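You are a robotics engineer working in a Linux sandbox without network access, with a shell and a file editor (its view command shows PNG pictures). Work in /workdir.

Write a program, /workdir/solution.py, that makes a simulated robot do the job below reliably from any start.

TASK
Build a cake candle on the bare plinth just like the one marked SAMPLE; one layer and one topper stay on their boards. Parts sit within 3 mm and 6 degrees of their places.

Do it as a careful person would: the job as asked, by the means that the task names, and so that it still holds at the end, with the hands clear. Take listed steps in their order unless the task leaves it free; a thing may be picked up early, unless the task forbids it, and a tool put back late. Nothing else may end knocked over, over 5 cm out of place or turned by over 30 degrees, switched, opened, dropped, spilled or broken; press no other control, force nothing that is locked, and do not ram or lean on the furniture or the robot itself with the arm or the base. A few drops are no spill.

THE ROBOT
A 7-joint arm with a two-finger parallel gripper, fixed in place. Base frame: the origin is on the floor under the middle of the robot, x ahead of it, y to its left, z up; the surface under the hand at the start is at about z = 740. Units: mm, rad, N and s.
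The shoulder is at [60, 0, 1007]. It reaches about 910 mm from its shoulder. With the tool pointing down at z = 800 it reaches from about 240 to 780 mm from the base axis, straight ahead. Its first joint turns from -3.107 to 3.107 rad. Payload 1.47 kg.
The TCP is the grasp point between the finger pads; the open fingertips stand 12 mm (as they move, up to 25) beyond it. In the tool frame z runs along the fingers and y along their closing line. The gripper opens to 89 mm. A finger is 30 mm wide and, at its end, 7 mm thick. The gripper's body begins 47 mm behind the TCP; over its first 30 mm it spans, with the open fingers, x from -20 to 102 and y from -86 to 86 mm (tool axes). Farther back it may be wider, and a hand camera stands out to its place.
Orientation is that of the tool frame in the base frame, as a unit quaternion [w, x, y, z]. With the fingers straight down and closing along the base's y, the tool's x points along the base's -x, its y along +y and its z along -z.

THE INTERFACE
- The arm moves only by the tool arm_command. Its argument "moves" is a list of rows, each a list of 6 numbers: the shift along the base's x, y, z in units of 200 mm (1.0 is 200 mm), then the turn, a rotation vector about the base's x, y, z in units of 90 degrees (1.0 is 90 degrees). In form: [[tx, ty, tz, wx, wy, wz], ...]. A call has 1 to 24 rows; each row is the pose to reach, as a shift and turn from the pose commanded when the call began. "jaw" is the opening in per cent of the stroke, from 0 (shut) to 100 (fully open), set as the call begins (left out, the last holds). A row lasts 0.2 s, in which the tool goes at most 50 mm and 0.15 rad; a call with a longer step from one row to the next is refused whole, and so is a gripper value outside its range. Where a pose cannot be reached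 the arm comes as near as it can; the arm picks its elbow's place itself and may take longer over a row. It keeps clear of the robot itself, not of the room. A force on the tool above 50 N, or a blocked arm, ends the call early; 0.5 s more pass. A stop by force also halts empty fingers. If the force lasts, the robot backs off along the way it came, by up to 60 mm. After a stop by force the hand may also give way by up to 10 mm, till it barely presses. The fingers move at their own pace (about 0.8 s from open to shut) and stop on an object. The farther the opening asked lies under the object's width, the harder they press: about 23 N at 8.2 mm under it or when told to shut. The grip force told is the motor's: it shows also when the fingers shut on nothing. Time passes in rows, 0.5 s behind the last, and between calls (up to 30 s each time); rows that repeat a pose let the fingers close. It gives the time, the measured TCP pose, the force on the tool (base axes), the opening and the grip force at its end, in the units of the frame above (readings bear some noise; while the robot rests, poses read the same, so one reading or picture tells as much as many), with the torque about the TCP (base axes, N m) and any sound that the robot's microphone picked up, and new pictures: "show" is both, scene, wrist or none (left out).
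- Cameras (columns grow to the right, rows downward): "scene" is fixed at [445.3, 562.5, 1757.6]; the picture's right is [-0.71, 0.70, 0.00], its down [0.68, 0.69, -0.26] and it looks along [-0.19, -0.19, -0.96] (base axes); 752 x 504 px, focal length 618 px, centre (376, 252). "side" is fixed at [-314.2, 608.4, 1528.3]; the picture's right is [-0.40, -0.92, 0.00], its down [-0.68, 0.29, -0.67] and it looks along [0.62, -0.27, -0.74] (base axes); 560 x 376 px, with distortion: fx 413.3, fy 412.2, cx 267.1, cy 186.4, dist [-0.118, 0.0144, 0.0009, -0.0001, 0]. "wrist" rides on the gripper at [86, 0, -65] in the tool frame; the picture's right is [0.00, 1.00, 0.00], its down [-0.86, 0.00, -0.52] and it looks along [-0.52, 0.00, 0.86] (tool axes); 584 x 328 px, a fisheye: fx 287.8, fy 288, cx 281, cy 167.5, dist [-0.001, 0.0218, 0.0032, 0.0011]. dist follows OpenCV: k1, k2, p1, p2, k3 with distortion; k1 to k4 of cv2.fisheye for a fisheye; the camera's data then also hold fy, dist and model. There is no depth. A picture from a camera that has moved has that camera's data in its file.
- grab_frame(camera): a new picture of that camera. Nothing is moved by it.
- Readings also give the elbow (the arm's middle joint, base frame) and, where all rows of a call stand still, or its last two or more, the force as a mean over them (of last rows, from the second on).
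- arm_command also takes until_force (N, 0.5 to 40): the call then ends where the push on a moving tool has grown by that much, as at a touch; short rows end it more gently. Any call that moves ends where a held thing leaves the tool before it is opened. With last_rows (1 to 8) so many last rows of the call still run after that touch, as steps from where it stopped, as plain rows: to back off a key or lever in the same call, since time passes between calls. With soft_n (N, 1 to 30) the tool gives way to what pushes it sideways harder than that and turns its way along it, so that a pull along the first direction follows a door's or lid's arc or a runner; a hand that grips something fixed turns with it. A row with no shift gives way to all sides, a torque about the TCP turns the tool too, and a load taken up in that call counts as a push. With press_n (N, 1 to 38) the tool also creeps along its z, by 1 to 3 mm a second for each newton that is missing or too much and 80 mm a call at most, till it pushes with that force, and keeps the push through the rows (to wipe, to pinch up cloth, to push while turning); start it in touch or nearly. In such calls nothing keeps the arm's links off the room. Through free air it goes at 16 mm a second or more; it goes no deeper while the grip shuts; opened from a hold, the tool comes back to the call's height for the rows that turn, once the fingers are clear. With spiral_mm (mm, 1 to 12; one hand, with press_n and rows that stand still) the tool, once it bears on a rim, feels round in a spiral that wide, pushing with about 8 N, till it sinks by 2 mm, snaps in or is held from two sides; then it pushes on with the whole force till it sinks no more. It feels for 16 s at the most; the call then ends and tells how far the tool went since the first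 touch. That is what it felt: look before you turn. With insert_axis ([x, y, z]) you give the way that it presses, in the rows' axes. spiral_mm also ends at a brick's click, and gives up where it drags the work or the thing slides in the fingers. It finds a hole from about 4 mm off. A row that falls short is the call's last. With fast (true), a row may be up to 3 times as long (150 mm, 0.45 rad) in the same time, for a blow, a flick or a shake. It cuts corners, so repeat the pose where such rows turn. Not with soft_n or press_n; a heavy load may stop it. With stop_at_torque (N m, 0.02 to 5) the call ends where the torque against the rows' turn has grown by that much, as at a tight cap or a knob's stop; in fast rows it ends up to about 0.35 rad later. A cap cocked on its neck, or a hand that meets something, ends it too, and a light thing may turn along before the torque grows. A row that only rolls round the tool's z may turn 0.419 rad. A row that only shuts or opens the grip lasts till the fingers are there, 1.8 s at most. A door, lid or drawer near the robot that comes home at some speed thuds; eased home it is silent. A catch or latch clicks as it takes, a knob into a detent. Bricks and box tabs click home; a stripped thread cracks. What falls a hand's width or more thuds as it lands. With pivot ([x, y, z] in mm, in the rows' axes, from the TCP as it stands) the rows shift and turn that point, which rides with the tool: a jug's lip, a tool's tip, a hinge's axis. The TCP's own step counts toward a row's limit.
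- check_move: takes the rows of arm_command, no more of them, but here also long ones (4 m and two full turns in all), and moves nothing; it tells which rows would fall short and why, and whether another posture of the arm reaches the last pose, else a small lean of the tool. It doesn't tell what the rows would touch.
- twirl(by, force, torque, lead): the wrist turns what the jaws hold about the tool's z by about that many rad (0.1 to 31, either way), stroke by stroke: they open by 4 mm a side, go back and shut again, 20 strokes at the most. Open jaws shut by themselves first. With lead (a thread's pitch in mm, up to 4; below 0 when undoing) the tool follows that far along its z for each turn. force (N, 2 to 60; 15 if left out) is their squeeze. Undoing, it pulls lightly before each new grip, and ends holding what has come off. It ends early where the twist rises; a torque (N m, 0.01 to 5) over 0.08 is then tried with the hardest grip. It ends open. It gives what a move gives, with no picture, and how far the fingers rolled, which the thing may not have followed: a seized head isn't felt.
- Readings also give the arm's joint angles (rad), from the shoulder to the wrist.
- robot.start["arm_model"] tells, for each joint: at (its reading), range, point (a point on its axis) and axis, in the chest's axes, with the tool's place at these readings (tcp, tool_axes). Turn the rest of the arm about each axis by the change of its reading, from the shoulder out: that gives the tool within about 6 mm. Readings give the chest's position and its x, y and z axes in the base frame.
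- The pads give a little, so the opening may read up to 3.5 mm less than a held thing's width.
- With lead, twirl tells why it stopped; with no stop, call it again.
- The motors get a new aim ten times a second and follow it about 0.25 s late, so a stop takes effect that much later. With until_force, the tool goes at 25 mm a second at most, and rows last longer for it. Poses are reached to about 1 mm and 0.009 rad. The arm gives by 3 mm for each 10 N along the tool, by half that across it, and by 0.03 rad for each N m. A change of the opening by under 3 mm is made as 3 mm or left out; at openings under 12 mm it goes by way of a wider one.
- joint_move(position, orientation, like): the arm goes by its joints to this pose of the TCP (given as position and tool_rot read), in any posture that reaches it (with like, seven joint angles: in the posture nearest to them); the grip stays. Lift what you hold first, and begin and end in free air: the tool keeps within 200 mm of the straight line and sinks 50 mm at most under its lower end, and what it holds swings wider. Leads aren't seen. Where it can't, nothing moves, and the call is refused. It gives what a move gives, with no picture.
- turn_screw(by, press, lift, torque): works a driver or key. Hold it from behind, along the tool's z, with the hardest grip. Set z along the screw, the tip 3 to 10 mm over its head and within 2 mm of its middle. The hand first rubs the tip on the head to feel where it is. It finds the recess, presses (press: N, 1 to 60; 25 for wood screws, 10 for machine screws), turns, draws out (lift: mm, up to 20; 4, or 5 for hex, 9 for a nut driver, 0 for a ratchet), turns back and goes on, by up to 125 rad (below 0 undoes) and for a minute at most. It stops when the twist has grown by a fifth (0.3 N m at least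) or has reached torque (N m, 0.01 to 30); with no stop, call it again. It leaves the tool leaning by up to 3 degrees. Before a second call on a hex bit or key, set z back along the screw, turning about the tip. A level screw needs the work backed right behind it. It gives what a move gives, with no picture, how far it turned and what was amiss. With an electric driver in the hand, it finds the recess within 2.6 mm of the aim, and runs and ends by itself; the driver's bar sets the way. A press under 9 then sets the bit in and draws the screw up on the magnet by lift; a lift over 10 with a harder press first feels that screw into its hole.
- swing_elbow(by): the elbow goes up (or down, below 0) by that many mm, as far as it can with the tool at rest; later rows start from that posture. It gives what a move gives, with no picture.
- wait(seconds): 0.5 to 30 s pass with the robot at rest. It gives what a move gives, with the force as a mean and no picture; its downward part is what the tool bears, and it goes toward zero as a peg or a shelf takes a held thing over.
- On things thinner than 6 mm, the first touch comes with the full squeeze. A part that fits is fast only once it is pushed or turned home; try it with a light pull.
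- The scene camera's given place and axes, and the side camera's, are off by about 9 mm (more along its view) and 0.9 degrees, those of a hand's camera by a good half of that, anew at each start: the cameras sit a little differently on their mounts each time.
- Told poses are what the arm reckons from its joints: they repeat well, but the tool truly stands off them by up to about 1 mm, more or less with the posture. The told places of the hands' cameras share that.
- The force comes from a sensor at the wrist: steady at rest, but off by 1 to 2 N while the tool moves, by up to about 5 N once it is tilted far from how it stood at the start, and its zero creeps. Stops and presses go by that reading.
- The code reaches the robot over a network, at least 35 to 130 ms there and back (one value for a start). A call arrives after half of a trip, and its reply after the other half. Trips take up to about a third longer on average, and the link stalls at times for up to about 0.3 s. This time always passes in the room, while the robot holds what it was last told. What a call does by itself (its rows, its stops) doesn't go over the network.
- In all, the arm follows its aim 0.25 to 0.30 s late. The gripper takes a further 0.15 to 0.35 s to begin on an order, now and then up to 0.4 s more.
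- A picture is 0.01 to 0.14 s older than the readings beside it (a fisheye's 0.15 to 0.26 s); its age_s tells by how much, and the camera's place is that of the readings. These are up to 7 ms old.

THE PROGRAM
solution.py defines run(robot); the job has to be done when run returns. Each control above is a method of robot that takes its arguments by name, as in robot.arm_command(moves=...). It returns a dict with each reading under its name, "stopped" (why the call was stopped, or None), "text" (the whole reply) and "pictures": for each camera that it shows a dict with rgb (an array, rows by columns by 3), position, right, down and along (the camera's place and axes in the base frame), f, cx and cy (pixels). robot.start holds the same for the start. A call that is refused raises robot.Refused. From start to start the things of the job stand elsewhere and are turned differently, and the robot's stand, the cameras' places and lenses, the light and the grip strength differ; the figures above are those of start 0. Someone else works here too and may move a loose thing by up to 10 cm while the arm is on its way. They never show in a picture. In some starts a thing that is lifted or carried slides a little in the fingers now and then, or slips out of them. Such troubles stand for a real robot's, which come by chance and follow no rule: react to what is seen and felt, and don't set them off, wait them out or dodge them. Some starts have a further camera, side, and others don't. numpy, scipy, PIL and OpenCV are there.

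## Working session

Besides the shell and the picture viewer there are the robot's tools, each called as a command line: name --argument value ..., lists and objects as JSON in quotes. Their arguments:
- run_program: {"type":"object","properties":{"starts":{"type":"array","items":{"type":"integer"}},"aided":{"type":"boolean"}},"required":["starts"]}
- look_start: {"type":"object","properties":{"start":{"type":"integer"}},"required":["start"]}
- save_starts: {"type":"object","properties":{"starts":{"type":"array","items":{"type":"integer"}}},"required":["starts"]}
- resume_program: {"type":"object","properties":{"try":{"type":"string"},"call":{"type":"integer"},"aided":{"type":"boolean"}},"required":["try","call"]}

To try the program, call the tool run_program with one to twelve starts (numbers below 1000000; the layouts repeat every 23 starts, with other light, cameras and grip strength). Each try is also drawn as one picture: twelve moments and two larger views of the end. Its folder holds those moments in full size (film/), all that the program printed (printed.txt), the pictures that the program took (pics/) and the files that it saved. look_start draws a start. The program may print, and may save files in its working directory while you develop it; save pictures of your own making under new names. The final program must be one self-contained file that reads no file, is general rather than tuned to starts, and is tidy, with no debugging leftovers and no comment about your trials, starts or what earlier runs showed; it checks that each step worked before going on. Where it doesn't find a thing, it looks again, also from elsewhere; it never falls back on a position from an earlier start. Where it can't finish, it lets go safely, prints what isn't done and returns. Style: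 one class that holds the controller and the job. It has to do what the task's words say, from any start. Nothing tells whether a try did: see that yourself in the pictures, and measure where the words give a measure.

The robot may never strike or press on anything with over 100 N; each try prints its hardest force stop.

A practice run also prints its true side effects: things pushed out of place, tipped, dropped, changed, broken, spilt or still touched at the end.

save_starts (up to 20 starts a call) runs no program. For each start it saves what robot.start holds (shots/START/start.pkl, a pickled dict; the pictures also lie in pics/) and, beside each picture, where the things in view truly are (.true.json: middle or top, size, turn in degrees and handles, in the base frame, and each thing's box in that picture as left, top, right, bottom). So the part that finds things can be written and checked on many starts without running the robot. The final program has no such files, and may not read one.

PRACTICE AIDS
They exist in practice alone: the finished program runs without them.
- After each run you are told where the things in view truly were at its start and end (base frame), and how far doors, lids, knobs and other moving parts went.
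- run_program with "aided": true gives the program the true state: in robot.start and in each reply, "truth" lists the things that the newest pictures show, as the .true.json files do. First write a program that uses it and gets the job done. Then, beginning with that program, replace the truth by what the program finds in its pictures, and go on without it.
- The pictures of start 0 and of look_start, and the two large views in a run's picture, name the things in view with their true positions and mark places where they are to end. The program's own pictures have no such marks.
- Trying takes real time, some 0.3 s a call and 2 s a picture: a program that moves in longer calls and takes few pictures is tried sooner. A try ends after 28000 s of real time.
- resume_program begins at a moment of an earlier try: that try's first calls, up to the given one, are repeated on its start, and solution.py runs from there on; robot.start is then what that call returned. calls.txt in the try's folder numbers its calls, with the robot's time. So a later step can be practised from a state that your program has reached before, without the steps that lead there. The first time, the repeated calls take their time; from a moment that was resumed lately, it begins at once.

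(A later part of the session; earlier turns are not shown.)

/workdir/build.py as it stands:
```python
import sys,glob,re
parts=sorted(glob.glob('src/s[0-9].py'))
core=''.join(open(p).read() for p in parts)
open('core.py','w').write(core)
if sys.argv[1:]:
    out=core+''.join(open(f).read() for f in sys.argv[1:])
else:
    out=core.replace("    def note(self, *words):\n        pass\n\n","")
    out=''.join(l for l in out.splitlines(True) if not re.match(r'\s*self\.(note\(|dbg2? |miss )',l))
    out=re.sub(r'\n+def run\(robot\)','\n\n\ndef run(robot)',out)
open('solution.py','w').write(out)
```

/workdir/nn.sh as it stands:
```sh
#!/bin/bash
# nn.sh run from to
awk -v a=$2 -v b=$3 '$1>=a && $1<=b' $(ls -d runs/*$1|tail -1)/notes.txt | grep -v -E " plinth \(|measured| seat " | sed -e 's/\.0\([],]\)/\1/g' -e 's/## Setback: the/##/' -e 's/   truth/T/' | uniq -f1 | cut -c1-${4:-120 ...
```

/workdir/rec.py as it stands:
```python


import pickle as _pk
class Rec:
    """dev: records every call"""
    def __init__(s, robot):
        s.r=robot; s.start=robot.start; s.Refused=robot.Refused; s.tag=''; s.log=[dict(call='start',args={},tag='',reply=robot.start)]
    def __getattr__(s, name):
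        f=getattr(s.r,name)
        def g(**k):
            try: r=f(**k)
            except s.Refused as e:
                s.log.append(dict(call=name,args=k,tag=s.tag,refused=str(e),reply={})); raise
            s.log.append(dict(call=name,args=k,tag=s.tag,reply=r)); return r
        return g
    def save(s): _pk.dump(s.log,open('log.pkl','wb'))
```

```bash
cd /workdir && ./nn.sh 032_start406 0 999 | head -90; cat stress.py; cat cfg_lay2.py e7.py
```

```text
  43 ## The sample, from the bottom up: brown, pink, yellow, cream, white, heart, strawberry, macaron
  47 T brown [596, 363, 758] tilt 0 yaw -47.0 | found [0.2, -0.4, 0] tilt 0
  47 pick brown [0, 0, 24.1] 0.0 
  50 close brown 0.82 [-0.2, 0.5, 0]
  56 FORCED DROP brown [501, 402, 879]
  57 ## brown part slipped out of the fingers.
  61 T brown [517, 400, 758] tilt 0 yaw 15.0 | found [0.1, 0, 0] tilt 0
  61 pick brown [15, 0, 24.1] 0.0 
  64 close brown 0.81 [-0.3, -0.4, 0]
  71 thread [0, 0, 0] 19.9
  78 T brown [394, 488, 762] tilt 0 yaw 46.0 | found [0.4, 0.7, 0] tilt 0
  84 T pink [480, 253, 758] tilt 0 yaw -47.0 | found [0.1, -0.2, 0] tilt 0
  84 pick pink [0, 0, 24.1] 0.0 
  87 close pink 0.89 [-0.2, 0.1, 0]
  93 FORCED DROP pink [485, 355, 879]
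  94 ## pink part slipped out of the fingers.
  98 T pink [484, 338, 770] tilt 0 yaw 5.0 | found [0, -0.1, 0] tilt 0
  98 pick pink [0, 0, 24.1] 0.0 
 101 close pink 0.9 [-0.3, -0.3, 0]
 108 thread [0, 0, 0] 7.9
 115 T pink [394, 488, 774] tilt 0 yaw 46.0 | found [0.5, 0.5, 0] tilt 0
 121 T yellow [195, 608, 758] tilt 0 yaw -41.0 | found [-0.5, -0.6, 1.6] tilt 17
 121 pick yellow [0, -2.3, 28.5] 0.12 
 124 close yellow 0.71 [1, 1.1, 0]
 127 ## yellow part was not gripped properly.
 133 T yellow [180, 591, 758] tilt 0 yaw -41.0 | found [-0.6, -0.3, 0] tilt 0
 133 drag yellow [16, 19, 0] 0.0 60 press [-0, -0, 33]
 136 close yellow 0.86 [-0, -0.3, 0]
 145 T yellow [194, 610, 758] tilt 0 yaw -41.0 | found [0.3, 0.6, 0] tilt 0
 145 pick yellow [-0, 0, 24.1] 0.0 
 148 close yellow 0.88 [0.7, -0.2, 0]
 155 FORCED DROP yellow [392, 489, 877]
 156 ## yellow part slipped out of the fingers.
 186 T yellow [325, 551, 746] tilt 0 yaw -132.0 | found [0.3, 0.5, 0] tilt 0
 186 pick yellow [-15, 0, 24.1] 0.0 
 190 close yellow 0.81 [0.5, 0.4, 0]
 199 thread [0, 0, 0] 0.0
 207 T yellow [394, 489, 786] tilt 0 yaw -134.0 | found [-0.2, 0.6, 0] tilt 0
 213 T cream [538, 308, 758] tilt 0 yaw -47.0 | found [-0, -0.4, 0] tilt 0
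 213 pick cream [0, 0, 24.1] 0.0 
 216 close cream 0.86 [-0.4, 0.7, 0]
 223 FORCED DROP cream [394, 488, 878]
 224 ## cream part slipped out of the fingers.
 228 T cream [451, 433, 746] tilt 0 yaw 49.0 | found [0.3, -0.1, 0] tilt 0
 228 drag cream [-56, -64, 0] 0.0 0  [52, 59, 28]
 231 close cream 0.82 [-0.1, 0.4, 0]
 239 T cream [395, 370, 746] tilt 0 yaw 48.0 | found [-0.1, 0.6, 0] tilt 0
 239 pick cream [-15, 0, 27.1] 0.0 
 242 close cream 0.86 [0.2, -0.4, 0]
 249 thread [0, 0, 0] 0.0
 256 T cream [394, 489, 798] tilt 0 yaw 46.0 | found [0, -0.1, 0] tilt 0
 260 T white [247, 669, 758] tilt 0 yaw -41.0 | found [0.6, -0.2, 0] tilt 0
 260 pick white [0, 0, 24.1] 0.0 
 263 close white 0.87 [0.5, 0, 0]
 270 FORCED DROP white [392, 490, 878]
 271 ## white part slipped out of the fingers.
 279 T white [323, 551, 746] tilt 0 yaw -134.0 | found [-0.1, -0, 0] tilt 0
 279 drag white [-52, -54, 0] 0.0 0  [55, 57, 28]
 282 close white 0.7 [0.1, 0.6, 0]
 290 T white [271, 497, 746] tilt 0 yaw -134.0 | found [0.3, -0.2, 0] tilt 0
 290 pick white [15, -0, 24.1] 0.0 
 293 close white 0.82 [0.1, -0.2, 0]
 300 thread [0, 0, 0] 0.0
 308 T white [394, 489, 810] tilt 0 yaw -134.0 | found [0.2, -0.1, 0] tilt 0
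 308 ## The cake candle is finished.


class Stress(Dev):
    """dev: drops parts on purpose"""
    KINDS=STRESS_KINDS
    def __init__(s,r):
        super().__init__(r); s.rng=np.random.default_rng(int(r.start['pictures']['wrist']['rgb'].sum())); s.done=[]; s.cur=None; s.left=None
    def command(s,poses,**o):
        h=s.held
        if h is not None and h is not s.cur:
            s.cur=h; s.left=None; n=sum(st.done for st in s.steps)
            if h.part.kind in s.KINDS and n not in s.done:
                s.done.append(n); s.left=STRESS_WHEN(s,h)
        if h is not None and s.left is not None and 'until_force' not in o:
            for i,p in enumerate(poses):
                if s.left(p):
                    s.left=None
                    if i>1: super().command(poses[:i-1],**o)
                    s.held=None
                    super().command((poses[max(i-1,0):]+[poses[-1]]*3)[:3],jaw=min(100.,100*(h.width+14)/89))
                    s.note('FORCED DROP',h.part.kind,s.tool[:3,3].round())
                    s.held=h
                    super().command([s.tool]*3,jaw=0.)
                    return
        super().command(poses,**o)
    def inspect(s,part):
        ok=super().inspect(part)
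        name={'swirl':'cream swirl'}.get(part.kind,part.kind)
        T=[t for t in s.robot.log[-1]['reply'].get('truth',[]) if (t['name']==name or t['name'] in(f'wax {name}',f'{name} wax layer'))]
        if T:
            t=min(T,key=lambda t:np.linalg.norm(t['centre']-part.pose[:3,3]))
            P=apply(part.pose,shape(part.kind)); z=shape(part.kind)[:,2]; c=apply(part.pose,[0,0,(z.min()+z.max())/2])
            s.note('   truth',part.kind,t['centre'],'tilt',t.get('tilt',0),'yaw',t['yaw'],'| found' if ok else '| LOST',(c-t['centre']).round(1),'tilt',round(np.degrees(tilt(part.pose))))
        return ok
    def persist(s,task,tries):
        n=len(s.robot.log); r=Dev.persist(s,task,tries)
        if not r and hasattr(task,'args'):
            print('FAILED',task.args[0].kind,n)
            if task.args[0].kind not in LAYERS: return 9
        return r
def run(robot):
    r=Rec(robot); r.notes=[]; b=Stress(r); t=_time.process_time()
    import builtins
    def pr(*a):
        b.note('##',*a)
        if not str(a[0]).startswith(('Setback','The sample')): builtins.print(*a)
    globals()['print']=pr
    try: b.build()
    except Exception: print(_tb.format_exc()[-700:])
    finally:
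        r.log[0]['granite']=b.granite; r.save(); open('notes.txt','w').write('\n'.join(r.notes)+'\n')
        print('t',b.state['time'],'cpu',round(_time.process_time()-t),'calls',len(r.log))

STRESS_KINDS=LAYERS
def STRESS_WHEN(s,h):
    d0=np.linalg.norm((h.taken-s.plinth)[:2,3]); d=s.rng.uniform(5,min(d0,190))
    return lambda p: np.linalg.norm((p-s.plinth)[:2,3])<d

class LayersOnly(Stress):
    def study_sample(s):
        super().study_sample(); s.all=s.steps
    def assemble(s):
        for step in s.steps[:5]:
            if not s.persist(functools.partial(s.work_on,step),8): return
        s.steps=s.steps[:5]
Stress=LayersOnly
```

```bash
cd /workdir && ls runs | tail -3; ls runs/$(ls runs | tail -1); cat runs/032_start406/printed.txt; grep -l "dropped" runs/*/*.txt | head; grep -c "slipped" runs/02[24]*/notes.txt | tr '\n' ' '; du -sh runs; df -h . | tail -1
```

```text
032_start413
032_start414
999_start405
log.pkl
The cake candle is finished.
t 534.3 cpu 65 calls 309
runs/022_start230/notes.txt:0 runs/022_start231/notes.txt:0 runs/022_start232/notes.txt:0 runs/022_start233/notes.txt:0 runs/022_start234/notes.txt:0 runs/022_start241/notes.txt:0 runs/022_start242/notes.txt:0 runs/022_start244/notes.txt:0 runs/022_start247/notes.txt:0 runs/022_start250/notes.txt:0 runs/022_start251/notes.txt:0 runs/022_start252/notes.txt:0 runs/024_start300/notes.txt:0 runs/024_start301/notes.txt:0 runs/024_start302/notes.txt:0 runs/024_start303/notes.txt:0 runs/024_start304/notes.txt:0 runs/024_start305/notes.txt:0 runs/024_start306/notes.txt:0 runs/024_start307/notes.txt:0 runs/024_start308/notes.txt:0 runs/024_start309/notes.txt:0 runs/024_start310/notes.txt:0 runs/024_start311/notes.txt:0 12G	runs
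/dev/vda        252G   16G   66G  19% /
```

```bash
cd /workdir && ./nn.sh 032_start407 170 999 | head -40; echo; ./nn.sh 032_start409 0 999 | head -40
```

```text
 173 T pink [380, 497, 774] tilt 0 yaw -77.0 | found [-0.2, 0.3, -0.1] tilt 0
 177 T yellow [139, 595, 758] tilt 0 yaw -40.0 | found [-0.9, -0.6, 1.1] tilt 13
 177 pick yellow [-0, -2.2, 27] 0.12 
 180 close yellow 0.83 [0.3, 0.8, 0]
 186 FORCED DROP yellow [244, 496, 882]
 187 ## yellow part slipped out of the fingers.
 191 T yellow [221, 522, 755] tilt 7 yaw -59.0 | found [-0.1, -0.5, 0.1] tilt 13
 191 pick yellow [0, 0, 24.1] 0.0 
 194 close yellow 0.8 [0.8, 0.1, 0]
 201 thread [0, 0, 0] 0.0
 208 T yellow [380, 498, 786] tilt 0 yaw -77.0 | found [-0, 0.4, -0.1] tilt 0
 212 T cream [556, 303, 758] tilt 0 yaw -23.0 | found [-0.3, 0.3, -0.1] tilt 0
 212 pick cream [0, 0, 24.1] 0.0 
 215 close cream 0.82 [-1.1, 0.6, 0]
 223 FORCED DROP cream [381, 497, 877]
 224 ## cream part slipped out of the fingers.
 232 T cream [313, 490, 765] tilt 90 yaw -75.0 | LOST [67.5, 6.1, -13.1] tilt 0
 288 T cream [313, 490, 765] tilt 90 yaw -75.0 | LOST [66.7, 7.5, 16.9] tilt 0
 288 ## cream part was not found.
 368 T cream [313, 490, 765] tilt 90 yaw -75.0 | LOST [66.7, 7.4, 16.9] tilt 0
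 368 ## cream part was not found.
 424 T cream [313, 490, 765] tilt 90 yaw -75.0 | LOST [67.2, 7.3, 16.9] tilt 0
 424 ## cream part was not found.
 506 T cream [313, 490, 765] tilt 90 yaw -75.0 | LOST [67.1, 7.4, 16.9] tilt 0
 506 ## cream part was not found.
 562 T cream [313, 490, 765] tilt 90 yaw -75.0 | LOST [66.8, 7.5, 16.9] tilt 0
 562 ## cream part was not found.
 642 T cream [313, 490, 765] tilt 90 yaw -75.0 | LOST [67, 7.3, 16.9] tilt 0
 642 ## cream part was not found.
 702 T cream [313, 490, 765] tilt 90 yaw -75.0 | LOST [66.9, 7.7, 16.9] tilt 0
 702 ## cream part was not found.
 702 ## FAILED cream 209
 702 ## Not done: these parts are not in place: cream, white, heart, strawberry, macaron, swirl, swirl.

  41 ## The sample, from the bottom up: brown, pink, yellow, cream, white, heart, strawberry, macaron
  45 T brown [538, 370, 758] tilt 0 yaw -24.0 | found [-0.4, -0.5, -0.7] tilt 0
  45 pick brown [0, 0, 24.1] 0.0 
  48 close brown 0.81 [-0.3, -0.3, 0]
  55 FORCED DROP brown [397, 469, 878]
  56 ## brown part slipped out of the fingers.
  60 T brown [461, 434, 754] tilt 19 yaw 66.0 | found [-0.6, -0.8, -0] tilt 19
  60 ## brown part cannot be gripped.
  90 T brown [461, 434, 754] tilt 19 yaw 66.0 | found [-0.6, -1.2, -1.5] tilt 22
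  90 ## brown part cannot be gripped.
  94 T brown [461, 434, 754] tilt 19 yaw 66.0 | found [-0.5, -1.3, -1] tilt 24
  94 ## brown part cannot be gripped.
 124 T brown [461, 434, 754] tilt 19 yaw 66.0 | found [-0.2, -1.3, -0.5] tilt 21
 124 ## brown part cannot be gripped.
 128 T brown [461, 434, 754] tilt 19 yaw 66.0 | found [-0.5, -1.2, -1.3] tilt 22
 128 ## brown part cannot be gripped.
 156 T brown [461, 434, 754] tilt 19 yaw 66.0 | found [-0.7, -1.2, -0.3] tilt 23
 156 ## brown part cannot be gripped.
 160 T brown [461, 434, 754] tilt 19 yaw 66.0 | found [-0.3, -1.1, -0.1] tilt 21
 160 ## brown part cannot be gripped.
 160 ## FAILED brown 42
 160 ## Not done: these parts are not in place: brown, pink, yellow, cream, white, heart, strawberry, macaron, swirl, sw
```

```bash
cd /workdir && cat dev.py | head -40 && python3 build.py rec.py dev.py && wc -l solution.py
```

```text
import traceback as _tb, time as _time
class Dev(CakeBuilder):
    def note(self, *words):
        self.robot.notes.append('%4d %s' % (len(self.robot.log)-1, ' '.join(str(np.round(w,2).tolist()) if isinstance(w,np.ndarray) else str(w) for w in words).replace('np.float64','').replace('np.float32','')))
        self.robot.log[-1].setdefault('after',[]).append(self.robot.notes[-1])
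    def photograph(self):
        v=super().photograph()
        self.memo('mem')
        return v
    def memo(self,key):
        self.robot.log[-1][key]=_pk.dumps({k:getattr(self,k) for k in('mount','table','table_colour','plinth','sample','boards','parts','steps','held','homes')})
        self.robot.log[0]['bare']=self.bare
    def inspect(self,part):
        ok=super().inspect(part); self.memo('mem2'); return ok
def run(robot):
    r=Rec(robot); r.notes=[]; b=Dev(r); t=_time.process_time()
    try: b.build()
    except Exception: print(_tb.format_exc()[-700:])
    finally:
        r.log[0]['granite']=b.granite; r.save(); open('notes.txt','w').write('\n'.join(r.notes)+'\n')
        print('t',b.state['time'],'cpu',round(_time.process_time()-t),'calls',len(r.log))
1545 solution.py
```

run_program --starts '[420,421,422,423,424,425,426,427,428,429,430,431]'

```text
start 420: the program ran to its end; ended at 432 s after 279 calls; force stops 0; side effects: none; picture: runs/033_start420/film.png
truly, at the start (base frame, mm): cake plinth middle [263.0, 412.0, 791.0], turned -141.0 degrees; brown wax layer middle [581.0, 360.0, 758.0], turned -44.0 degrees; pink wax layer middle [470.0, 245.0, 758.0], turned -44.0 degrees; yellow wax layer middle [147.0, 579.0, 758.0], turned -40.0 degrees; cream wax layer middle [526.0, 303.0, 758.0], turned -44.0 degrees; white wax layer middle [198.0, 641.0, 758.0], turned -40.0 degrees; cream swirl middle [105.0, 529.0, 761.0], turned -40.0 degrees; cream swirl middle [424.0, 198.0, 761.0], turned -44.0 degrees; wax macaron middle [461.0, 162.0, 756.0], turned -44.0 degrees; wax heart middle [386.0, 234.0, 759.0], turned -44.0 degrees; wax strawberry middle [65.0, 562.0, 759.0], turned -40.0 degrees; wax blueberry middle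 [145.0, 495.0, 756.0], turned -39.0 degrees; strawberry layer board middle [176.0, 615.0, 751.0], turned -40.0 degrees; green wax layer middle [249.0, 703.0, 758.0], turned -40.0 degrees
truly, at the end (base frame, mm): cake plinth middle [263.0, 413.0, 791.0], turned -141.0 degrees; brown wax layer middle [263.0, 412.0, 762.0], turned 39.0 degrees; pink wax layer middle [263.0, 413.0, 774.0], turned 39.0 degrees; yellow wax layer middle [264.0, 412.0, 786.0], turned -141.0 degrees; cream wax layer middle [264.0, 413.0, 798.0], turned 39.0 degrees; white wax layer middle [264.0, 413.0, 810.0], turned -141.0 degrees; cream swirl middle [244.0, 396.0, 825.0], turned -73.0 degrees; cream swirl middle [284.0, 429.0, 825.0], turned -29.0 degrees; wax macaron middle [304.0, 446.0, 820.0], turned -45.0 degrees; wax heart middle [264.0, 412.0, 823.0], turned 39.0 degrees; wax strawberry middle [224.0, 380.0, 823.0], turned -50.0 degrees; wax blueberry middle [145.0, 495.0, 756.0], turned -39.0 degrees; strawberry layer board middle [176.0, 615.0, 751.0], turned -40.0 degrees; green wax layer middle [248.0, 703.0, 758.0], turned -40.0 degrees; sample cake candle middle [492.0, 576.0, 791.0], turned -70.0 degrees; macaron layer board middle [502.0, 278.0, 751.0], turned -44.0 degrees
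The sample, from the bottom up: brown, pink, yellow, cream, white, heart, strawberry, macaron
Setback: the swirl part slipped out of the fingers.
The cake candle is finished.
t 431.8 cpu 44 calls 280

start 421: the program ran to its end; ended at 445 s after 259 calls; force stops 0; side effects: none; picture: runs/033_start421/film.png
truly, at the start (base frame, mm): cake plinth middle [451.0, 341.0, 791.0], turned -69.0 degrees; brown wax layer middle [724.0, 237.0, 758.0], turned -59.0 degrees; pink wax layer middle [586.0, 155.0, 758.0], turned -59.0 degrees; yellow wax layer middle [232.0, 527.0, 758.0], turned -27.0 degrees; cream wax layer middle [655.0, 196.0, 758.0], turned -59.0 degrees; white wax layer middle [268.0, 599.0, 758.0], turned -27.0 degrees; cream swirl middle [202.0, 468.0, 761.0], turned -27.0 degrees; cream swirl middle [530.0, 121.0, 761.0], turned -59.0 degrees; wax macaron middle [556.0, 76.0, 756.0], turned -59.0 degrees; wax heart middle [503.0, 166.0, 759.0], turned -59.0 degrees; wax strawberry middle [156.0, 492.0, 759.0], turned -27.0 degrees; macaron layer board middle [626.0, 178.0, 751.0], turned -59.0 degrees
truly, at the end (base frame, mm): cake plinth middle [451.0, 341.0, 791.0], turned -69.0 degrees; brown wax layer middle [451.0, 341.0, 762.0], turned -69.0 degrees; pink wax layer middle [451.0, 341.0, 774.0], turned -69.0 degrees; yellow wax layer middle [452.0, 342.0, 786.0], turned -69.0 degrees; cream wax layer middle [452.0, 341.0, 798.0], turned -69.0 degrees; white wax layer middle [451.0, 342.0, 810.0], turned -70.0 degrees; cream swirl middle [461.0, 317.0, 825.0], turned 3.0 degrees; cream swirl middle [442.0, 366.0, 825.0], turned 31.0 degrees; wax macaron middle [433.0, 391.0, 820.0], turned 1.0 degrees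; wax heart middle [452.0, 342.0, 823.0], turned -69.0 degrees; wax strawberry middle [469.0, 293.0, 823.0], turned -27.0 degrees; wax blueberry middle [249.0, 445.0, 756.0], turned -26.0 degrees; strawberry layer board middle [253.0, 568.0, 751.0], turned -26.0 degrees; sample cake candle middle [592.0, 468.0, 791.0], turned -69.0 degrees; green wax layer middle [304.0, 670.0, 758.0], turned -26.0 degrees; macaron layer board middle [626.0, 178.0, 751.0], turned -59.0 degrees
The sample, from the bottom up: brown, pink, yellow, cream, white, heart, strawberry, macaron
The cake candle is finished.
t 444.3 cpu 43 calls 260

start 422: the program ran to its end; ended at 436 s after 269 calls; force stops 0; side effects: none; picture: runs/033_start422/film.png
truly, at the start (base frame, mm): cake plinth middle [477.0, 427.0, 791.0], turned 50.0 degrees; brown wax layer middle [737.0, 243.0, 758.0], turned -54.0 degrees; pink wax layer middle [607.0, 150.0, 758.0], turned -54.0 degrees; yellow wax layer middle [233.0, 534.0, 758.0], turned -31.0 degrees; cream wax layer middle [672.0, 196.0, 758.0], turned -54.0 degrees; white wax layer middle [274.0, 602.0, 758.0], turned -31.0 degrees; cream swirl middle [199.0, 477.0, 761.0], turned -31.0 degrees; cream swirl middle [553.0, 111.0, 761.0], turned -54.0 degrees; wax macaron middle [584.0, 69.0, 756.0], turned -54.0 degrees; wax heart middle [523.0, 153.0, 759.0], turned -54.0 degrees; wax strawberry middle [155.0, 504.0, 759.0], turned -31.0 degrees
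truly, at the end (base frame, mm): cake plinth middle [477.0, 427.0, 791.0], turned 50.0 degrees; brown wax layer middle [477.0, 427.0, 762.0], turned 50.0 degrees; pink wax layer middle [477.0, 427.0, 774.0], turned 50.0 degrees; yellow wax layer middle [477.0, 427.0, 786.0], turned -130.0 degrees; cream wax layer middle [477.0, 426.0, 798.0], turned 50.0 degrees; white wax layer middle [477.0, 427.0, 810.0], turned -130.0 degrees; cream swirl middle [460.0, 407.0, 825.0], turned -62.0 degrees; cream swirl middle [494.0, 447.0, 825.0], turned -17.0 degrees; wax macaron middle [511.0, 467.0, 820.0], turned -38.0 degrees; wax heart middle [477.0, 427.0, 823.0], turned 50.0 degrees; wax strawberry middle [444.0, 388.0, 823.0], turned -31.0 degrees; wax blueberry middle [244.0, 450.0, 756.0], turned -31.0 degrees; strawberry layer board middle [257.0, 573.0, 751.0], turned -31.0 degrees; sample cake candle middle [634.0, 484.0, 791.0], turned -47.0 degrees; green wax layer middle [316.0, 671.0, 758.0], turned -31.0 degrees; macaron layer board middle [644.0, 176.0, 751.0], turned -54.0 degrees
The sample, from the bottom up: brown, pink, yellow, cream, white, heart, strawberry, macaron
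Setback: the cream part slipped out of the fingers.
The cake candle is finished.
t 435.7 cpu 45 calls 270

start 423: the program ran to its end; ended at 576 s after 336 calls; force stops 0; side effects: none; picture: runs/033_start423/film.png
truly, at the start (base frame, mm): cake plinth middle [475.0, 438.0, 791.0], turned -46.0 degrees; brown wax layer middle [709.0, 310.0, 758.0], turned -46.0 degrees; pink wax layer middle [593.0, 200.0, 758.0], turned -46.0 degrees; yellow wax layer middle [218.0, 548.0, 758.0], turned -58.0 degrees; cream wax layer middle [651.0, 255.0, 758.0], turned -46.0 degrees; white wax layer middle [287.0, 590.0, 758.0], turned -58.0 degrees; cream swirl middle [162.0, 514.0, 761.0], turned -58.0 degrees; cream swirl middle [545.0, 154.0, 761.0], turned -46.0 degrees; wax macaron middle [581.0, 117.0, 756.0], turned -46.0 degrees; wax heart middle [510.0, 192.0, 759.0], turned -46.0 degrees; wax strawberry middle [135.0, 558.0, 759.0], turned -58.0 degrees; macaron layer board middle [627.0, 231.0, 751.0], turned -46.0 degrees
truly, at the end (base frame, mm): cake plinth middle [475.0, 438.0, 791.0], turned -46.0 degrees; brown wax layer middle [475.0, 439.0, 762.0], turned -46.0 degrees; pink wax layer middle [476.0, 438.0, 774.0], turned -47.0 degrees; yellow wax layer middle [475.0, 439.0, 786.0], turned -46.0 degrees; cream wax layer middle [475.0, 439.0, 798.0], turned -46.0 degrees; white wax layer middle [475.0, 439.0, 810.0], turned -46.0 degrees; cream swirl middle [493.0, 420.0, 825.0], turned 2.0 degrees; cream swirl middle [457.0, 458.0, 825.0], turned -107.0 degrees; wax macaron middle [439.0, 476.0, 820.0], turned -77.0 degrees; wax heart middle [475.0, 439.0, 823.0], turned -46.0 degrees; wax strawberry middle [511.0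, 402.0, 823.0], turned -44.0 degrees; green wax layer middle [355.0, 632.0, 758.0], turned -58.0 degrees; strawberry layer board middle [258.0, 572.0, 751.0], turned -58.0 degrees; sample cake candle middle [568.0, 544.0, 791.0], turned -72.0 degrees; wax blueberry middle [190.0, 469.0, 756.0], turned -58.0 degrees; macaron layer board middle [627.0, 231.0, 751.0], turned -46.0 degrees
The sample, from the bottom up: brown, pink, yellow, cream, white, heart, strawberry, macaron
Setback: the brown part slipped out of the fingers.
Setback: the pink part slipped out of the fingers.
Setback: the pink part slipped out of the fingers.
Setback: the hand could not rise.
Setback: the pink part slipped out of the fingers.
Setback: the cream part slipped out of the fingers.
The cake candle is finished.
t 575.4 cpu 61 calls 337

start 424: the program ran to its end; ended at 464 s after 265 calls; force stops 0; side effects: none; picture: runs/033_start424/film.png
truly, at the start (base frame, mm): cake plinth middle [497.0, 475.0, 791.0], turned -59.0 degrees; brown wax layer middle [725.0, 411.0, 758.0], turned -28.0 degrees; pink wax layer middle [650.0, 270.0, 758.0], turned -28.0 degrees; yellow wax layer middle [279.0, 595.0, 758.0], turned -56.0 degrees; cream wax layer middle [687.0, 341.0, 758.0], turned -28.0 degrees; white wax layer middle [346.0, 640.0, 758.0], turned -56.0 degrees; cream swirl middle [225.0, 558.0, 761.0], turned -56.0 degrees; cream swirl middle [618.0, 212.0, 761.0], turned -28.0 degrees; wax macaron middle [664.0, 188.0, 756.0], turned -28.0 degrees; wax heart middle [573.0, 237.0, 759.0], turned -28.0 degrees; wax strawberry middle [196.0, 601.0, 759.0], turned -56.0 degrees
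truly, at the end (base frame, mm): cake plinth middle [497.0, 475.0, 791.0], turned -59.0 degrees; brown wax layer middle [497.0, 475.0, 762.0], turned -59.0 degrees; pink wax layer middle [497.0, 474.0, 774.0], turned -58.0 degrees; yellow wax layer middle [497.0, 475.0, 786.0], turned -59.0 degrees; cream wax layer middle [497.0, 474.0, 798.0], turned -58.0 degrees; white wax layer middle [497.0, 474.0, 810.0], turned -59.0 degrees; cream swirl middle [510.0, 453.0, 825.0], turned -10.0 degrees; cream swirl middle [483.0, 496.0, 825.0], turned -103.0 degrees; wax macaron middle [470.0, 518.0, 820.0], turned -73.0 degrees; wax heart middle [497.0, 474.0, 823.0], turned -58.0 degrees; wax strawberry middle [524.0, 430.0, 823.0], turned -42.0 degrees; wax blueberry middle [254.0, 515.0, 756.0], turned -56.0 degrees; strawberry layer board middle [317.0, 621.0, 751.0], turned -56.0 degrees; green wax layer middle [412.0, 685.0, 758.0], turned -56.0 degrees; sample cake candle middle [605.0, 596.0, 791.0], turned -17.0 degrees; macaron layer board middle [671.0, 310.0, 751.0], turned -28.0 degrees
The sample, from the bottom up: brown, pink, yellow, cream, white, heart, strawberry, macaron
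The cake candle is finished.
t 464.3 cpu 48 calls 266

start 425: the program ran to its end; ended at 529 s after 290 calls; force stops 0; side effects: none; picture: runs/033_start425/film.png
truly, at the start (base frame, mm): cake plinth middle [438.0, 579.0, 791.0], turned -21.0 degrees; brown wax layer middle [741.0, 399.0, 758.0], turned -66.0 degrees; pink wax layer middle [594.0, 334.0, 758.0], turned -66.0 degrees; yellow wax layer middle [183.0, 647.0, 758.0], turned -53.0 degrees; cream wax layer middle [667.0, 367.0, 758.0], turned -66.0 degrees; white wax layer middle [247.0, 694.0, 758.0], turned -53.0 degrees; cream swirl middle [130.0, 607.0, 761.0], turned -53.0 degrees; cream swirl middle [534.0, 307.0, 761.0], turned -66.0 degrees; wax macaron middle [555.0, 260.0, 756.0], turned -66.0 degrees; wax heart middle [513.0, 355.0, 759.0], turned -66.0 degrees; wax strawberry middle [99.0, 649.0, 759.0], turned -53.0 degrees; wax blueberry middle [161.0, 565.0, 756.0], turned -53.0 degrees
truly, at the end (base frame, mm): cake plinth middle [438.0, 579.0, 791.0], turned -21.0 degrees; brown wax layer middle [438.0, 580.0, 762.0], turned -21.0 degrees; pink wax layer middle [439.0, 580.0, 774.0], turned -22.0 degrees; yellow wax layer middle [439.0, 580.0, 786.0], turned -22.0 degrees; cream wax layer middle [439.0, 579.0, 798.0], turned -21.0 degrees; white wax layer middle [439.0, 579.0, 810.0], turned -22.0 degrees; cream swirl middle [462.0, 571.0, 825.0], turned 21.0 degrees; cream swirl middle [414.0, 589.0, 825.0], turned -133.0 degrees; wax macaron middle [391.0, 599.0, 820.0], turned -82.0 degrees; wax heart middle [439.0, 580.0, 823.0], turned -23.0 degrees; wax strawberry middle [486.0, 560.0, 823.0], turned -8.0 degrees; green wax layer middle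 [311.0, 742.0, 758.0], turned -53.0 degrees; strawberry layer board middle [220.0, 674.0, 751.0], turned -53.0 degrees; wax blueberry middle [161.0, 565.0, 756.0], turned -53.0 degrees; sample cake candle middle [574.0, 676.0, 791.0], turned -58.0 degrees; macaron layer board middle [636.0, 353.0, 751.0], turned -66.0 degrees
The sample, from the bottom up: brown, pink, yellow, cream, white, heart, strawberry, macaron
The cake candle is finished.
t 528.5 cpu 105 calls 291

start 426: the program ran to its end; ended at 735 s after 397 calls; force stops 0; side effects: none; picture: runs/033_start426/film.png
truly, at the start (base frame, mm): cake plinth middle [396.0, 515.0, 791.0], turned -41.0 degrees; brown wax layer middle [734.0, 426.0, 758.0], turned -48.0 degrees; pink wax layer middle [615.0, 319.0, 758.0], turned -48.0 degrees; yellow wax layer middle [188.0, 616.0, 758.0], turned -47.0 degrees; cream wax layer middle [675.0, 373.0, 758.0], turned -48.0 degrees; white wax layer middle [246.0, 671.0, 758.0], turned -47.0 degrees; cream swirl middle [140.0, 570.0, 761.0], turned -47.0 degrees; cream swirl middle [566.0, 275.0, 761.0], turned -48.0 degrees; wax macaron middle [601.0, 236.0, 756.0], turned -48.0 degrees; wax heart middle [531.0, 314.0, 759.0], turned -48.0 degrees; wax strawberry middle [105.0, 608.0, 759.0], turned -47.0 degrees; wax blueberry middle [176.0, 533.0, 756.0], turned -47.0 degrees; strawberry layer board middle [222.0, 647.0, 751.0], turned -47.0 degrees
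truly, at the end (base frame, mm): cake plinth middle [396.0, 515.0, 791.0], turned -41.0 degrees; brown wax layer middle [396.0, 514.0, 762.0], turned -42.0 degrees; pink wax layer middle [396.0, 515.0, 774.0], turned -41.0 degrees; yellow wax layer middle [395.0, 515.0, 786.0], turned -41.0 degrees; cream wax layer middle [396.0, 515.0, 798.0], turned -41.0 degrees; white wax layer middle [396.0, 514.0, 810.0], turned -42.0 degrees; cream swirl middle [416.0, 498.0, 825.0], turned 26.0 degrees; cream swirl middle [376.0, 532.0, 825.0], turned -106.0 degrees; wax macaron middle [357.0, 549.0, 820.0], turned -93.0 degrees; wax heart middle [396.0, 515.0, 823.0], turned -41.0 degrees; wax strawberry middle [435.0, 480.0, 823.0], turned -17.0 degrees; wax blueberry middle [176.0, 533.0, 756.0], turned -46.0 degrees; strawberry layer board middle [222.0, 648.0, 751.0], turned -47.0 degrees; green wax layer middle [302.0, 723.0, 758.0], turned -49.0 degrees; sample cake candle middle [543.0, 664.0, 791.0], turned -24.0 degrees
The sample, from the bottom up: brown, pink, yellow, cream, white, heart, strawberry, macaron
Setback: the yellow part was not gripped properly.
Setback: the yellow part was not gripped properly.
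Setback: the swirl part slipped out of the fingers.
The cake candle is finished.
t 735.3 cpu 180 calls 398

start 427: the program ran to its end; ended at 431 s after 257 calls; force stops 0; side effects: none; picture: runs/033_start427/film.png
truly, at the start (base frame, mm): cake plinth middle [414.0, 357.0, 791.0], turned -74.0 degrees; brown wax layer middle [721.0, 269.0, 758.0], turned -57.0 degrees; pink wax layer middle [587.0, 183.0, 758.0], turned -57.0 degrees; yellow wax layer middle [184.0, 519.0, 758.0], turned -61.0 degrees; cream wax layer middle [654.0, 226.0, 758.0], turned -57.0 degrees; white wax layer middle [254.0, 558.0, 758.0], turned -61.0 degrees; cream swirl middle [126.0, 488.0, 761.0], turned -61.0 degrees; cream swirl middle [531.0, 148.0, 761.0], turned -57.0 degrees; wax macaron middle [559.0, 104.0, 756.0], turned -57.0 degrees; wax heart middle [503.0, 192.0, 759.0], turned -57.0 degrees; wax strawberry middle [101.0, 533.0, 759.0], turned -61.0 degrees; macaron layer board middle [625.0, 208.0, 751.0], turned -57.0 degrees; wax blueberry middle [151.0, 442.0, 756.0], turned -61.0 degrees
truly, at the end (base frame, mm): cake plinth middle [414.0, 357.0, 791.0], turned -74.0 degrees; brown wax layer middle [414.0, 357.0, 762.0], turned -74.0 degrees; pink wax layer middle [414.0, 357.0, 774.0], turned -74.0 degrees; yellow wax layer middle [414.0, 358.0, 786.0], turned -74.0 degrees; cream wax layer middle [414.0, 357.0, 798.0], turned -74.0 degrees; white wax layer middle [414.0, 357.0, 810.0], turned -74.0 degrees; cream swirl middle [421.0, 333.0, 825.0], turned -31.0 degrees; cream swirl middle [407.0, 383.0, 825.0], turned -151.0 degrees; wax macaron middle [400.0, 407.0, 820.0], turned 3.0 degrees; wax heart middle [415.0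, 357.0, 823.0], turned -74.0 degrees; wax strawberry middle [428.0, 307.0, 823.0], turned -62.0 degrees; wax blueberry middle [151.0, 442.0, 756.0], turned -61.0 degrees; strawberry layer board middle [224.0, 542.0, 751.0], turned -61.0 degrees; green wax layer middle [324.0, 596.0, 758.0], turned -61.0 degrees; sample cake candle middle [554.0, 583.0, 791.0], turned -26.0 degrees; macaron layer board middle [625.0, 208.0, 751.0], turned -57.0 degrees
The sample, from the bottom up: brown, pink, yellow, cream, white, heart, strawberry, macaron
The cake candle is finished.
t 431.1 cpu 42 calls 258

start 428: the program ran to its end; ended at 506 s after 282 calls; force stops 0; side effects: none; picture: runs/033_start428/film.png
truly, at the start (base frame, mm): cake plinth middle [442.0, 394.0, 791.0], turned -49.0 degrees; brown wax layer middle [752.0, 330.0, 758.0], turned -60.0 degrees; pink wax layer middle [614.0, 249.0, 758.0], turned -60.0 degrees; yellow wax layer middle [222.0, 535.0, 758.0], turned -44.0 degrees; cream wax layer middle [683.0, 289.0, 758.0], turned -60.0 degrees; white wax layer middle [277.0, 593.0, 758.0], turned -44.0 degrees; cream swirl middle [176.0, 487.0, 761.0], turned -44.0 degrees; cream swirl middle [557.0, 216.0, 761.0], turned -60.0 degrees; wax macaron middle [583.0, 171.0, 756.0], turned -60.0 degrees; wax heart middle [531.0, 261.0, 759.0], turned -60.0 degrees; wax strawberry middle [139.0, 523.0, 759.0], turned -44.0 degrees; wax blueberry middle [214.0, 451.0, 756.0], turned -44.0 degrees; strawberry layer board middle [254.0, 568.0, 751.0], turned -44.0 degrees; green wax layer middle [332.0, 650.0, 758.0], turned -44.0 degrees
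truly, at the end (base frame, mm): cake plinth middle [442.0, 394.0, 791.0], turned -49.0 degrees; brown wax layer middle [442.0, 395.0, 762.0], turned -48.0 degrees; pink wax layer middle [443.0, 394.0, 774.0], turned -49.0 degrees; yellow wax layer middle [442.0, 395.0, 786.0], turned -49.0 degrees; cream wax layer middle [443.0, 395.0, 798.0], turned -49.0 degrees; white wax layer middle [443.0, 394.0, 810.0], turned -49.0 degrees; cream swirl middle [460.0, 374.0, 825.0], turned 17.0 degrees; cream swirl middle [425.0, 414.0, 825.0], turned -135.0 degrees; wax macaron middle [409.0, 434.0, 820.0], turned -75.0 degrees; wax heart middle [443.0, 394.0, 823.0], turned -48.0 degrees; wax strawberry middle [477.0, 356.0, 823.0], turned -30.0 degrees; wax blueberry middle [214.0, 451.0, 756.0], turned -44.0 degrees; strawberry layer board middle [254.0, 568.0, 751.0], turned -44.0 degrees; green wax layer middle [332.0, 650.0, 758.0], turned -44.0 degrees; sample cake candle middle [606.0, 611.0, 791.0], turned -16.0 degrees; macaron layer board middle [654.0, 272.0, 751.0], turned -60.0 degrees
The sample, from the bottom up: brown, pink, yellow, cream, white, heart, strawberry, macaron
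The cake candle is finished.
t 505.5 cpu 92 calls 283

start 429: the program ran to its end; ended at 547 s after 318 calls; force stops 0; side effects: none; picture: runs/033_start429/film.png
truly, at the start (base frame, mm): cake plinth middle [394.0, 488.0, 791.0], turned -134.0 degrees; brown wax layer middle [596.0, 363.0, 758.0], turned -47.0 degrees; pink wax layer middle [480.0, 253.0, 758.0], turned -47.0 degrees; yellow wax layer middle [195.0, 608.0, 758.0], turned -41.0 degrees; cream wax layer middle [538.0, 308.0, 758.0], turned -47.0 degrees; white wax layer middle [247.0, 669.0, 758.0], turned -41.0 degrees; cream swirl middle [152.0, 558.0, 761.0], turned -41.0 degrees; cream swirl middle [432.0, 207.0, 761.0], turned -47.0 degrees; wax macaron middle [468.0, 169.0, 756.0], turned -47.0 degrees; wax heart middle [396.0, 245.0, 759.0], turned -47.0 degrees; wax strawberry middle [113.0, 592.0, 759.0], turned -41.0 degrees; wax blueberry middle [192.0, 524.0, 756.0], turned -41.0 degrees; strawberry layer board middle [225.0, 643.0, 751.0], turned -41.0 degrees; macaron layer board middle [513.0, 284.0, 751.0], turned -47.0 degrees; green wax layer middle [300.0, 729.0, 758.0], turned -41.0 degrees
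truly, at the end (base frame, mm): cake plinth middle [410.0, 543.0, 791.0], turned -141.0 degrees; brown wax layer middle [410.0, 543.0, 762.0], turned 39.0 degrees; pink wax layer middle [410.0, 543.0, 774.0], turned 39.0 degrees; yellow wax layer middle [410.0, 543.0, 786.0], turned -141.0 degrees; cream wax layer middle [411.0, 544.0, 798.0], turned 39.0 degrees; white wax layer middle [410.0, 544.0, 810.0], turned -141.0 degrees; cream swirl middle [390.0, 527.0, 825.0], turned -85.0 degrees; cream swirl middle [431.0, 560.0, 825.0], turned -29.0 degrees; wax macaron middle [370.0, 511.0, 820.0], turned -60.0 degrees; wax heart middle [411.0, 544.0, 823.0], turned 39.0 degrees; wax strawberry middle [451.0, 576.0, 823.0], turned -56.0 degrees; wax blueberry middle [192.0, 524.0, 756.0], turned -41.0 degrees; strawberry layer board middle [225.0, 643.0, 751.0], turned -41.0 degrees; green wax layer middle [300.0, 729.0, 758.0], turned -41.0 degrees; sample cake candle middle [593.0, 599.0, 791.0], turned -27.0 degrees; macaron layer board middle [513.0, 284.0, 751.0], turned -47.0 degrees
The sample, from the bottom up: brown, pink, yellow, cream, white, heart, strawberry, macaron
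Setback: the yellow part was not gripped properly.
Setback: the cream part slipped out of the fingers.
The cake candle is finished.
t 547.0 cpu 71 calls 319

start 430: the program ran to its end; ended at 473 s after 282 calls; force stops 0; side effects: none; picture: runs/033_start430/film.png
truly, at the start (base frame, mm): cake plinth middle [380.0, 497.0, 791.0], turned -78.0 degrees; brown wax layer middle [587.0, 377.0, 758.0], turned -23.0 degrees; pink wax layer middle [524.0, 230.0, 758.0], turned -23.0 degrees; yellow wax layer middle [139.0, 595.0, 758.0], turned -40.0 degrees; cream wax layer middle [556.0, 303.0, 758.0], turned -23.0 degrees; white wax layer middle [190.0, 656.0, 758.0], turned -40.0 degrees; cream swirl middle [96.0, 545.0, 761.0], turned -40.0 degrees; cream swirl middle [498.0, 169.0, 761.0], turned -23.0 degrees; wax macaron middle [546.0, 149.0, 756.0], turned -23.0 degrees; wax heart middle [451.0, 189.0, 759.0], turned -23.0 degrees; wax strawberry middle [56.0, 579.0, 759.0], turned -40.0 degrees; wax blueberry middle [135.0, 511.0, 756.0], turned -40.0 degrees; strawberry layer board middle [168.0, 630.0, 751.0], turned -40.0 degrees; green wax layer middle [242.0, 717.0, 758.0], turned -40.0 degrees; sample cake candle middle [492.0, 625.0, 791.0], turned -56.0 degrees
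truly, at the end (base frame, mm): cake plinth middle [380.0, 497.0, 791.0], turned -78.0 degrees; brown wax layer middle [381.0, 497.0, 762.0], turned -78.0 degrees; pink wax layer middle [380.0, 498.0, 774.0], turned -78.0 degrees; yellow wax layer middle [381.0, 498.0, 786.0], turned -78.0 degrees; cream wax layer middle [381.0, 498.0, 798.0], turned -78.0 degrees; white wax layer middle [381.0, 497.0, 810.0], turned -78.0 degrees; cream swirl middle [386.0, 473.0, 825.0], turned -26.0 degrees; cream swirl middle [375.0, 522.0, 825.0], turned 52.0 degrees; wax macaron middle [370.0, 548.0, 820.0], turned 38.0 degrees; wax heart middle [381.0, 497.0, 823.0], turned -78.0 degrees; wax strawberry middle [392.0, 447.0, 823.0], turned -42.0 degrees; wax blueberry middle [135.0, 511.0, 756.0], turned -40.0 degrees; strawberry layer board middle [168.0, 630.0, 751.0], turned -40.0 degrees; green wax layer middle [242.0, 717.0, 758.0], turned -40.0 degrees; sample cake candle middle [492.0, 625.0, 791.0], turned -56.0 degrees; macaron layer board middle [542.0, 272.0, 751.0], turned -23.0 degrees
The sample, from the bottom up: brown, pink, yellow, cream, white, heart, strawberry, macaron
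Setback: the yellow part was not gripped properly.
The cake candle is finished.
t 473.3 cpu 45 calls 283

start 431: the program ran to its end; ended at 591 s after 333 calls; force stops 0; side effects: none; picture: runs/033_start431/film.png
truly, at the start (base frame, mm): cake plinth middle [418.0, 517.0, 791.0], turned -47.0 degrees; brown wax layer middle [723.0, 425.0, 758.0], turned -46.0 degrees; pink wax layer middle [607.0, 315.0, 758.0], turned -46.0 degrees; yellow wax layer middle [256.0, 660.0, 758.0], turned -46.0 degrees; cream wax layer middle [665.0, 370.0, 758.0], turned -46.0 degrees; white wax layer middle [314.0, 716.0, 758.0], turned -46.0 degrees; cream swirl middle [209.0, 615.0, 761.0], turned -46.0 degrees; cream swirl middle [560.0, 269.0, 761.0], turned -46.0 degrees; wax macaron middle [595.0, 231.0, 756.0], turned -46.0 degrees; wax heart middle [501.0, 241.0, 756.0], turned -54.0 degrees; wax strawberry middle [173.0, 653.0, 759.0], turned -46.0 degrees; wax blueberry middle [245.0, 577.0, 756.0], turned -46.0 degrees
truly, at the end (base frame, mm): cake plinth middle [418.0, 517.0, 791.0], turned -47.0 degrees; brown wax layer middle [418.0, 517.0, 762.0], turned -48.0 degrees; pink wax layer middle [418.0, 517.0, 774.0], turned -47.0 degrees; yellow wax layer middle [418.0, 517.0, 786.0], turned -47.0 degrees; cream wax layer middle [419.0, 517.0, 798.0], turned -47.0 degrees; white wax layer middle [418.0, 516.0, 810.0], turned -48.0 degrees; cream swirl middle [436.0, 498.0, 825.0], turned 17.0 degrees; cream swirl middle [401.0, 536.0, 825.0], turned -119.0 degrees; wax macaron middle [384.0, 555.0, 820.0], turned -95.0 degrees; wax heart middle [418.0, 516.0, 823.0], turned -48.0 degrees; wax strawberry middle [453.0, 478.0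, 823.0], turned -32.0 degrees; wax blueberry middle [245.0, 577.0, 756.0], turned -46.0 degrees; strawberry layer board middle [290.0, 692.0, 751.0], turned -46.0 degrees; green wax layer middle [372.0, 771.0, 758.0], turned -46.0 degrees; sample cake candle middle [570.0, 636.0, 791.0], turned -35.0 degrees; macaron layer board middle [640.0, 346.0, 751.0], turned -46.0 degrees
The sample, from the bottom up: brown, pink, yellow, cream, white, heart, strawberry, macaron
Setback: the cream part slipped out of the fingers.
Setback: the pink part slipped out of the fingers.
Setback: the pink part slipped out of the fingers.
The cake candle is finished.
t 591.4 cpu 110 calls 334
```

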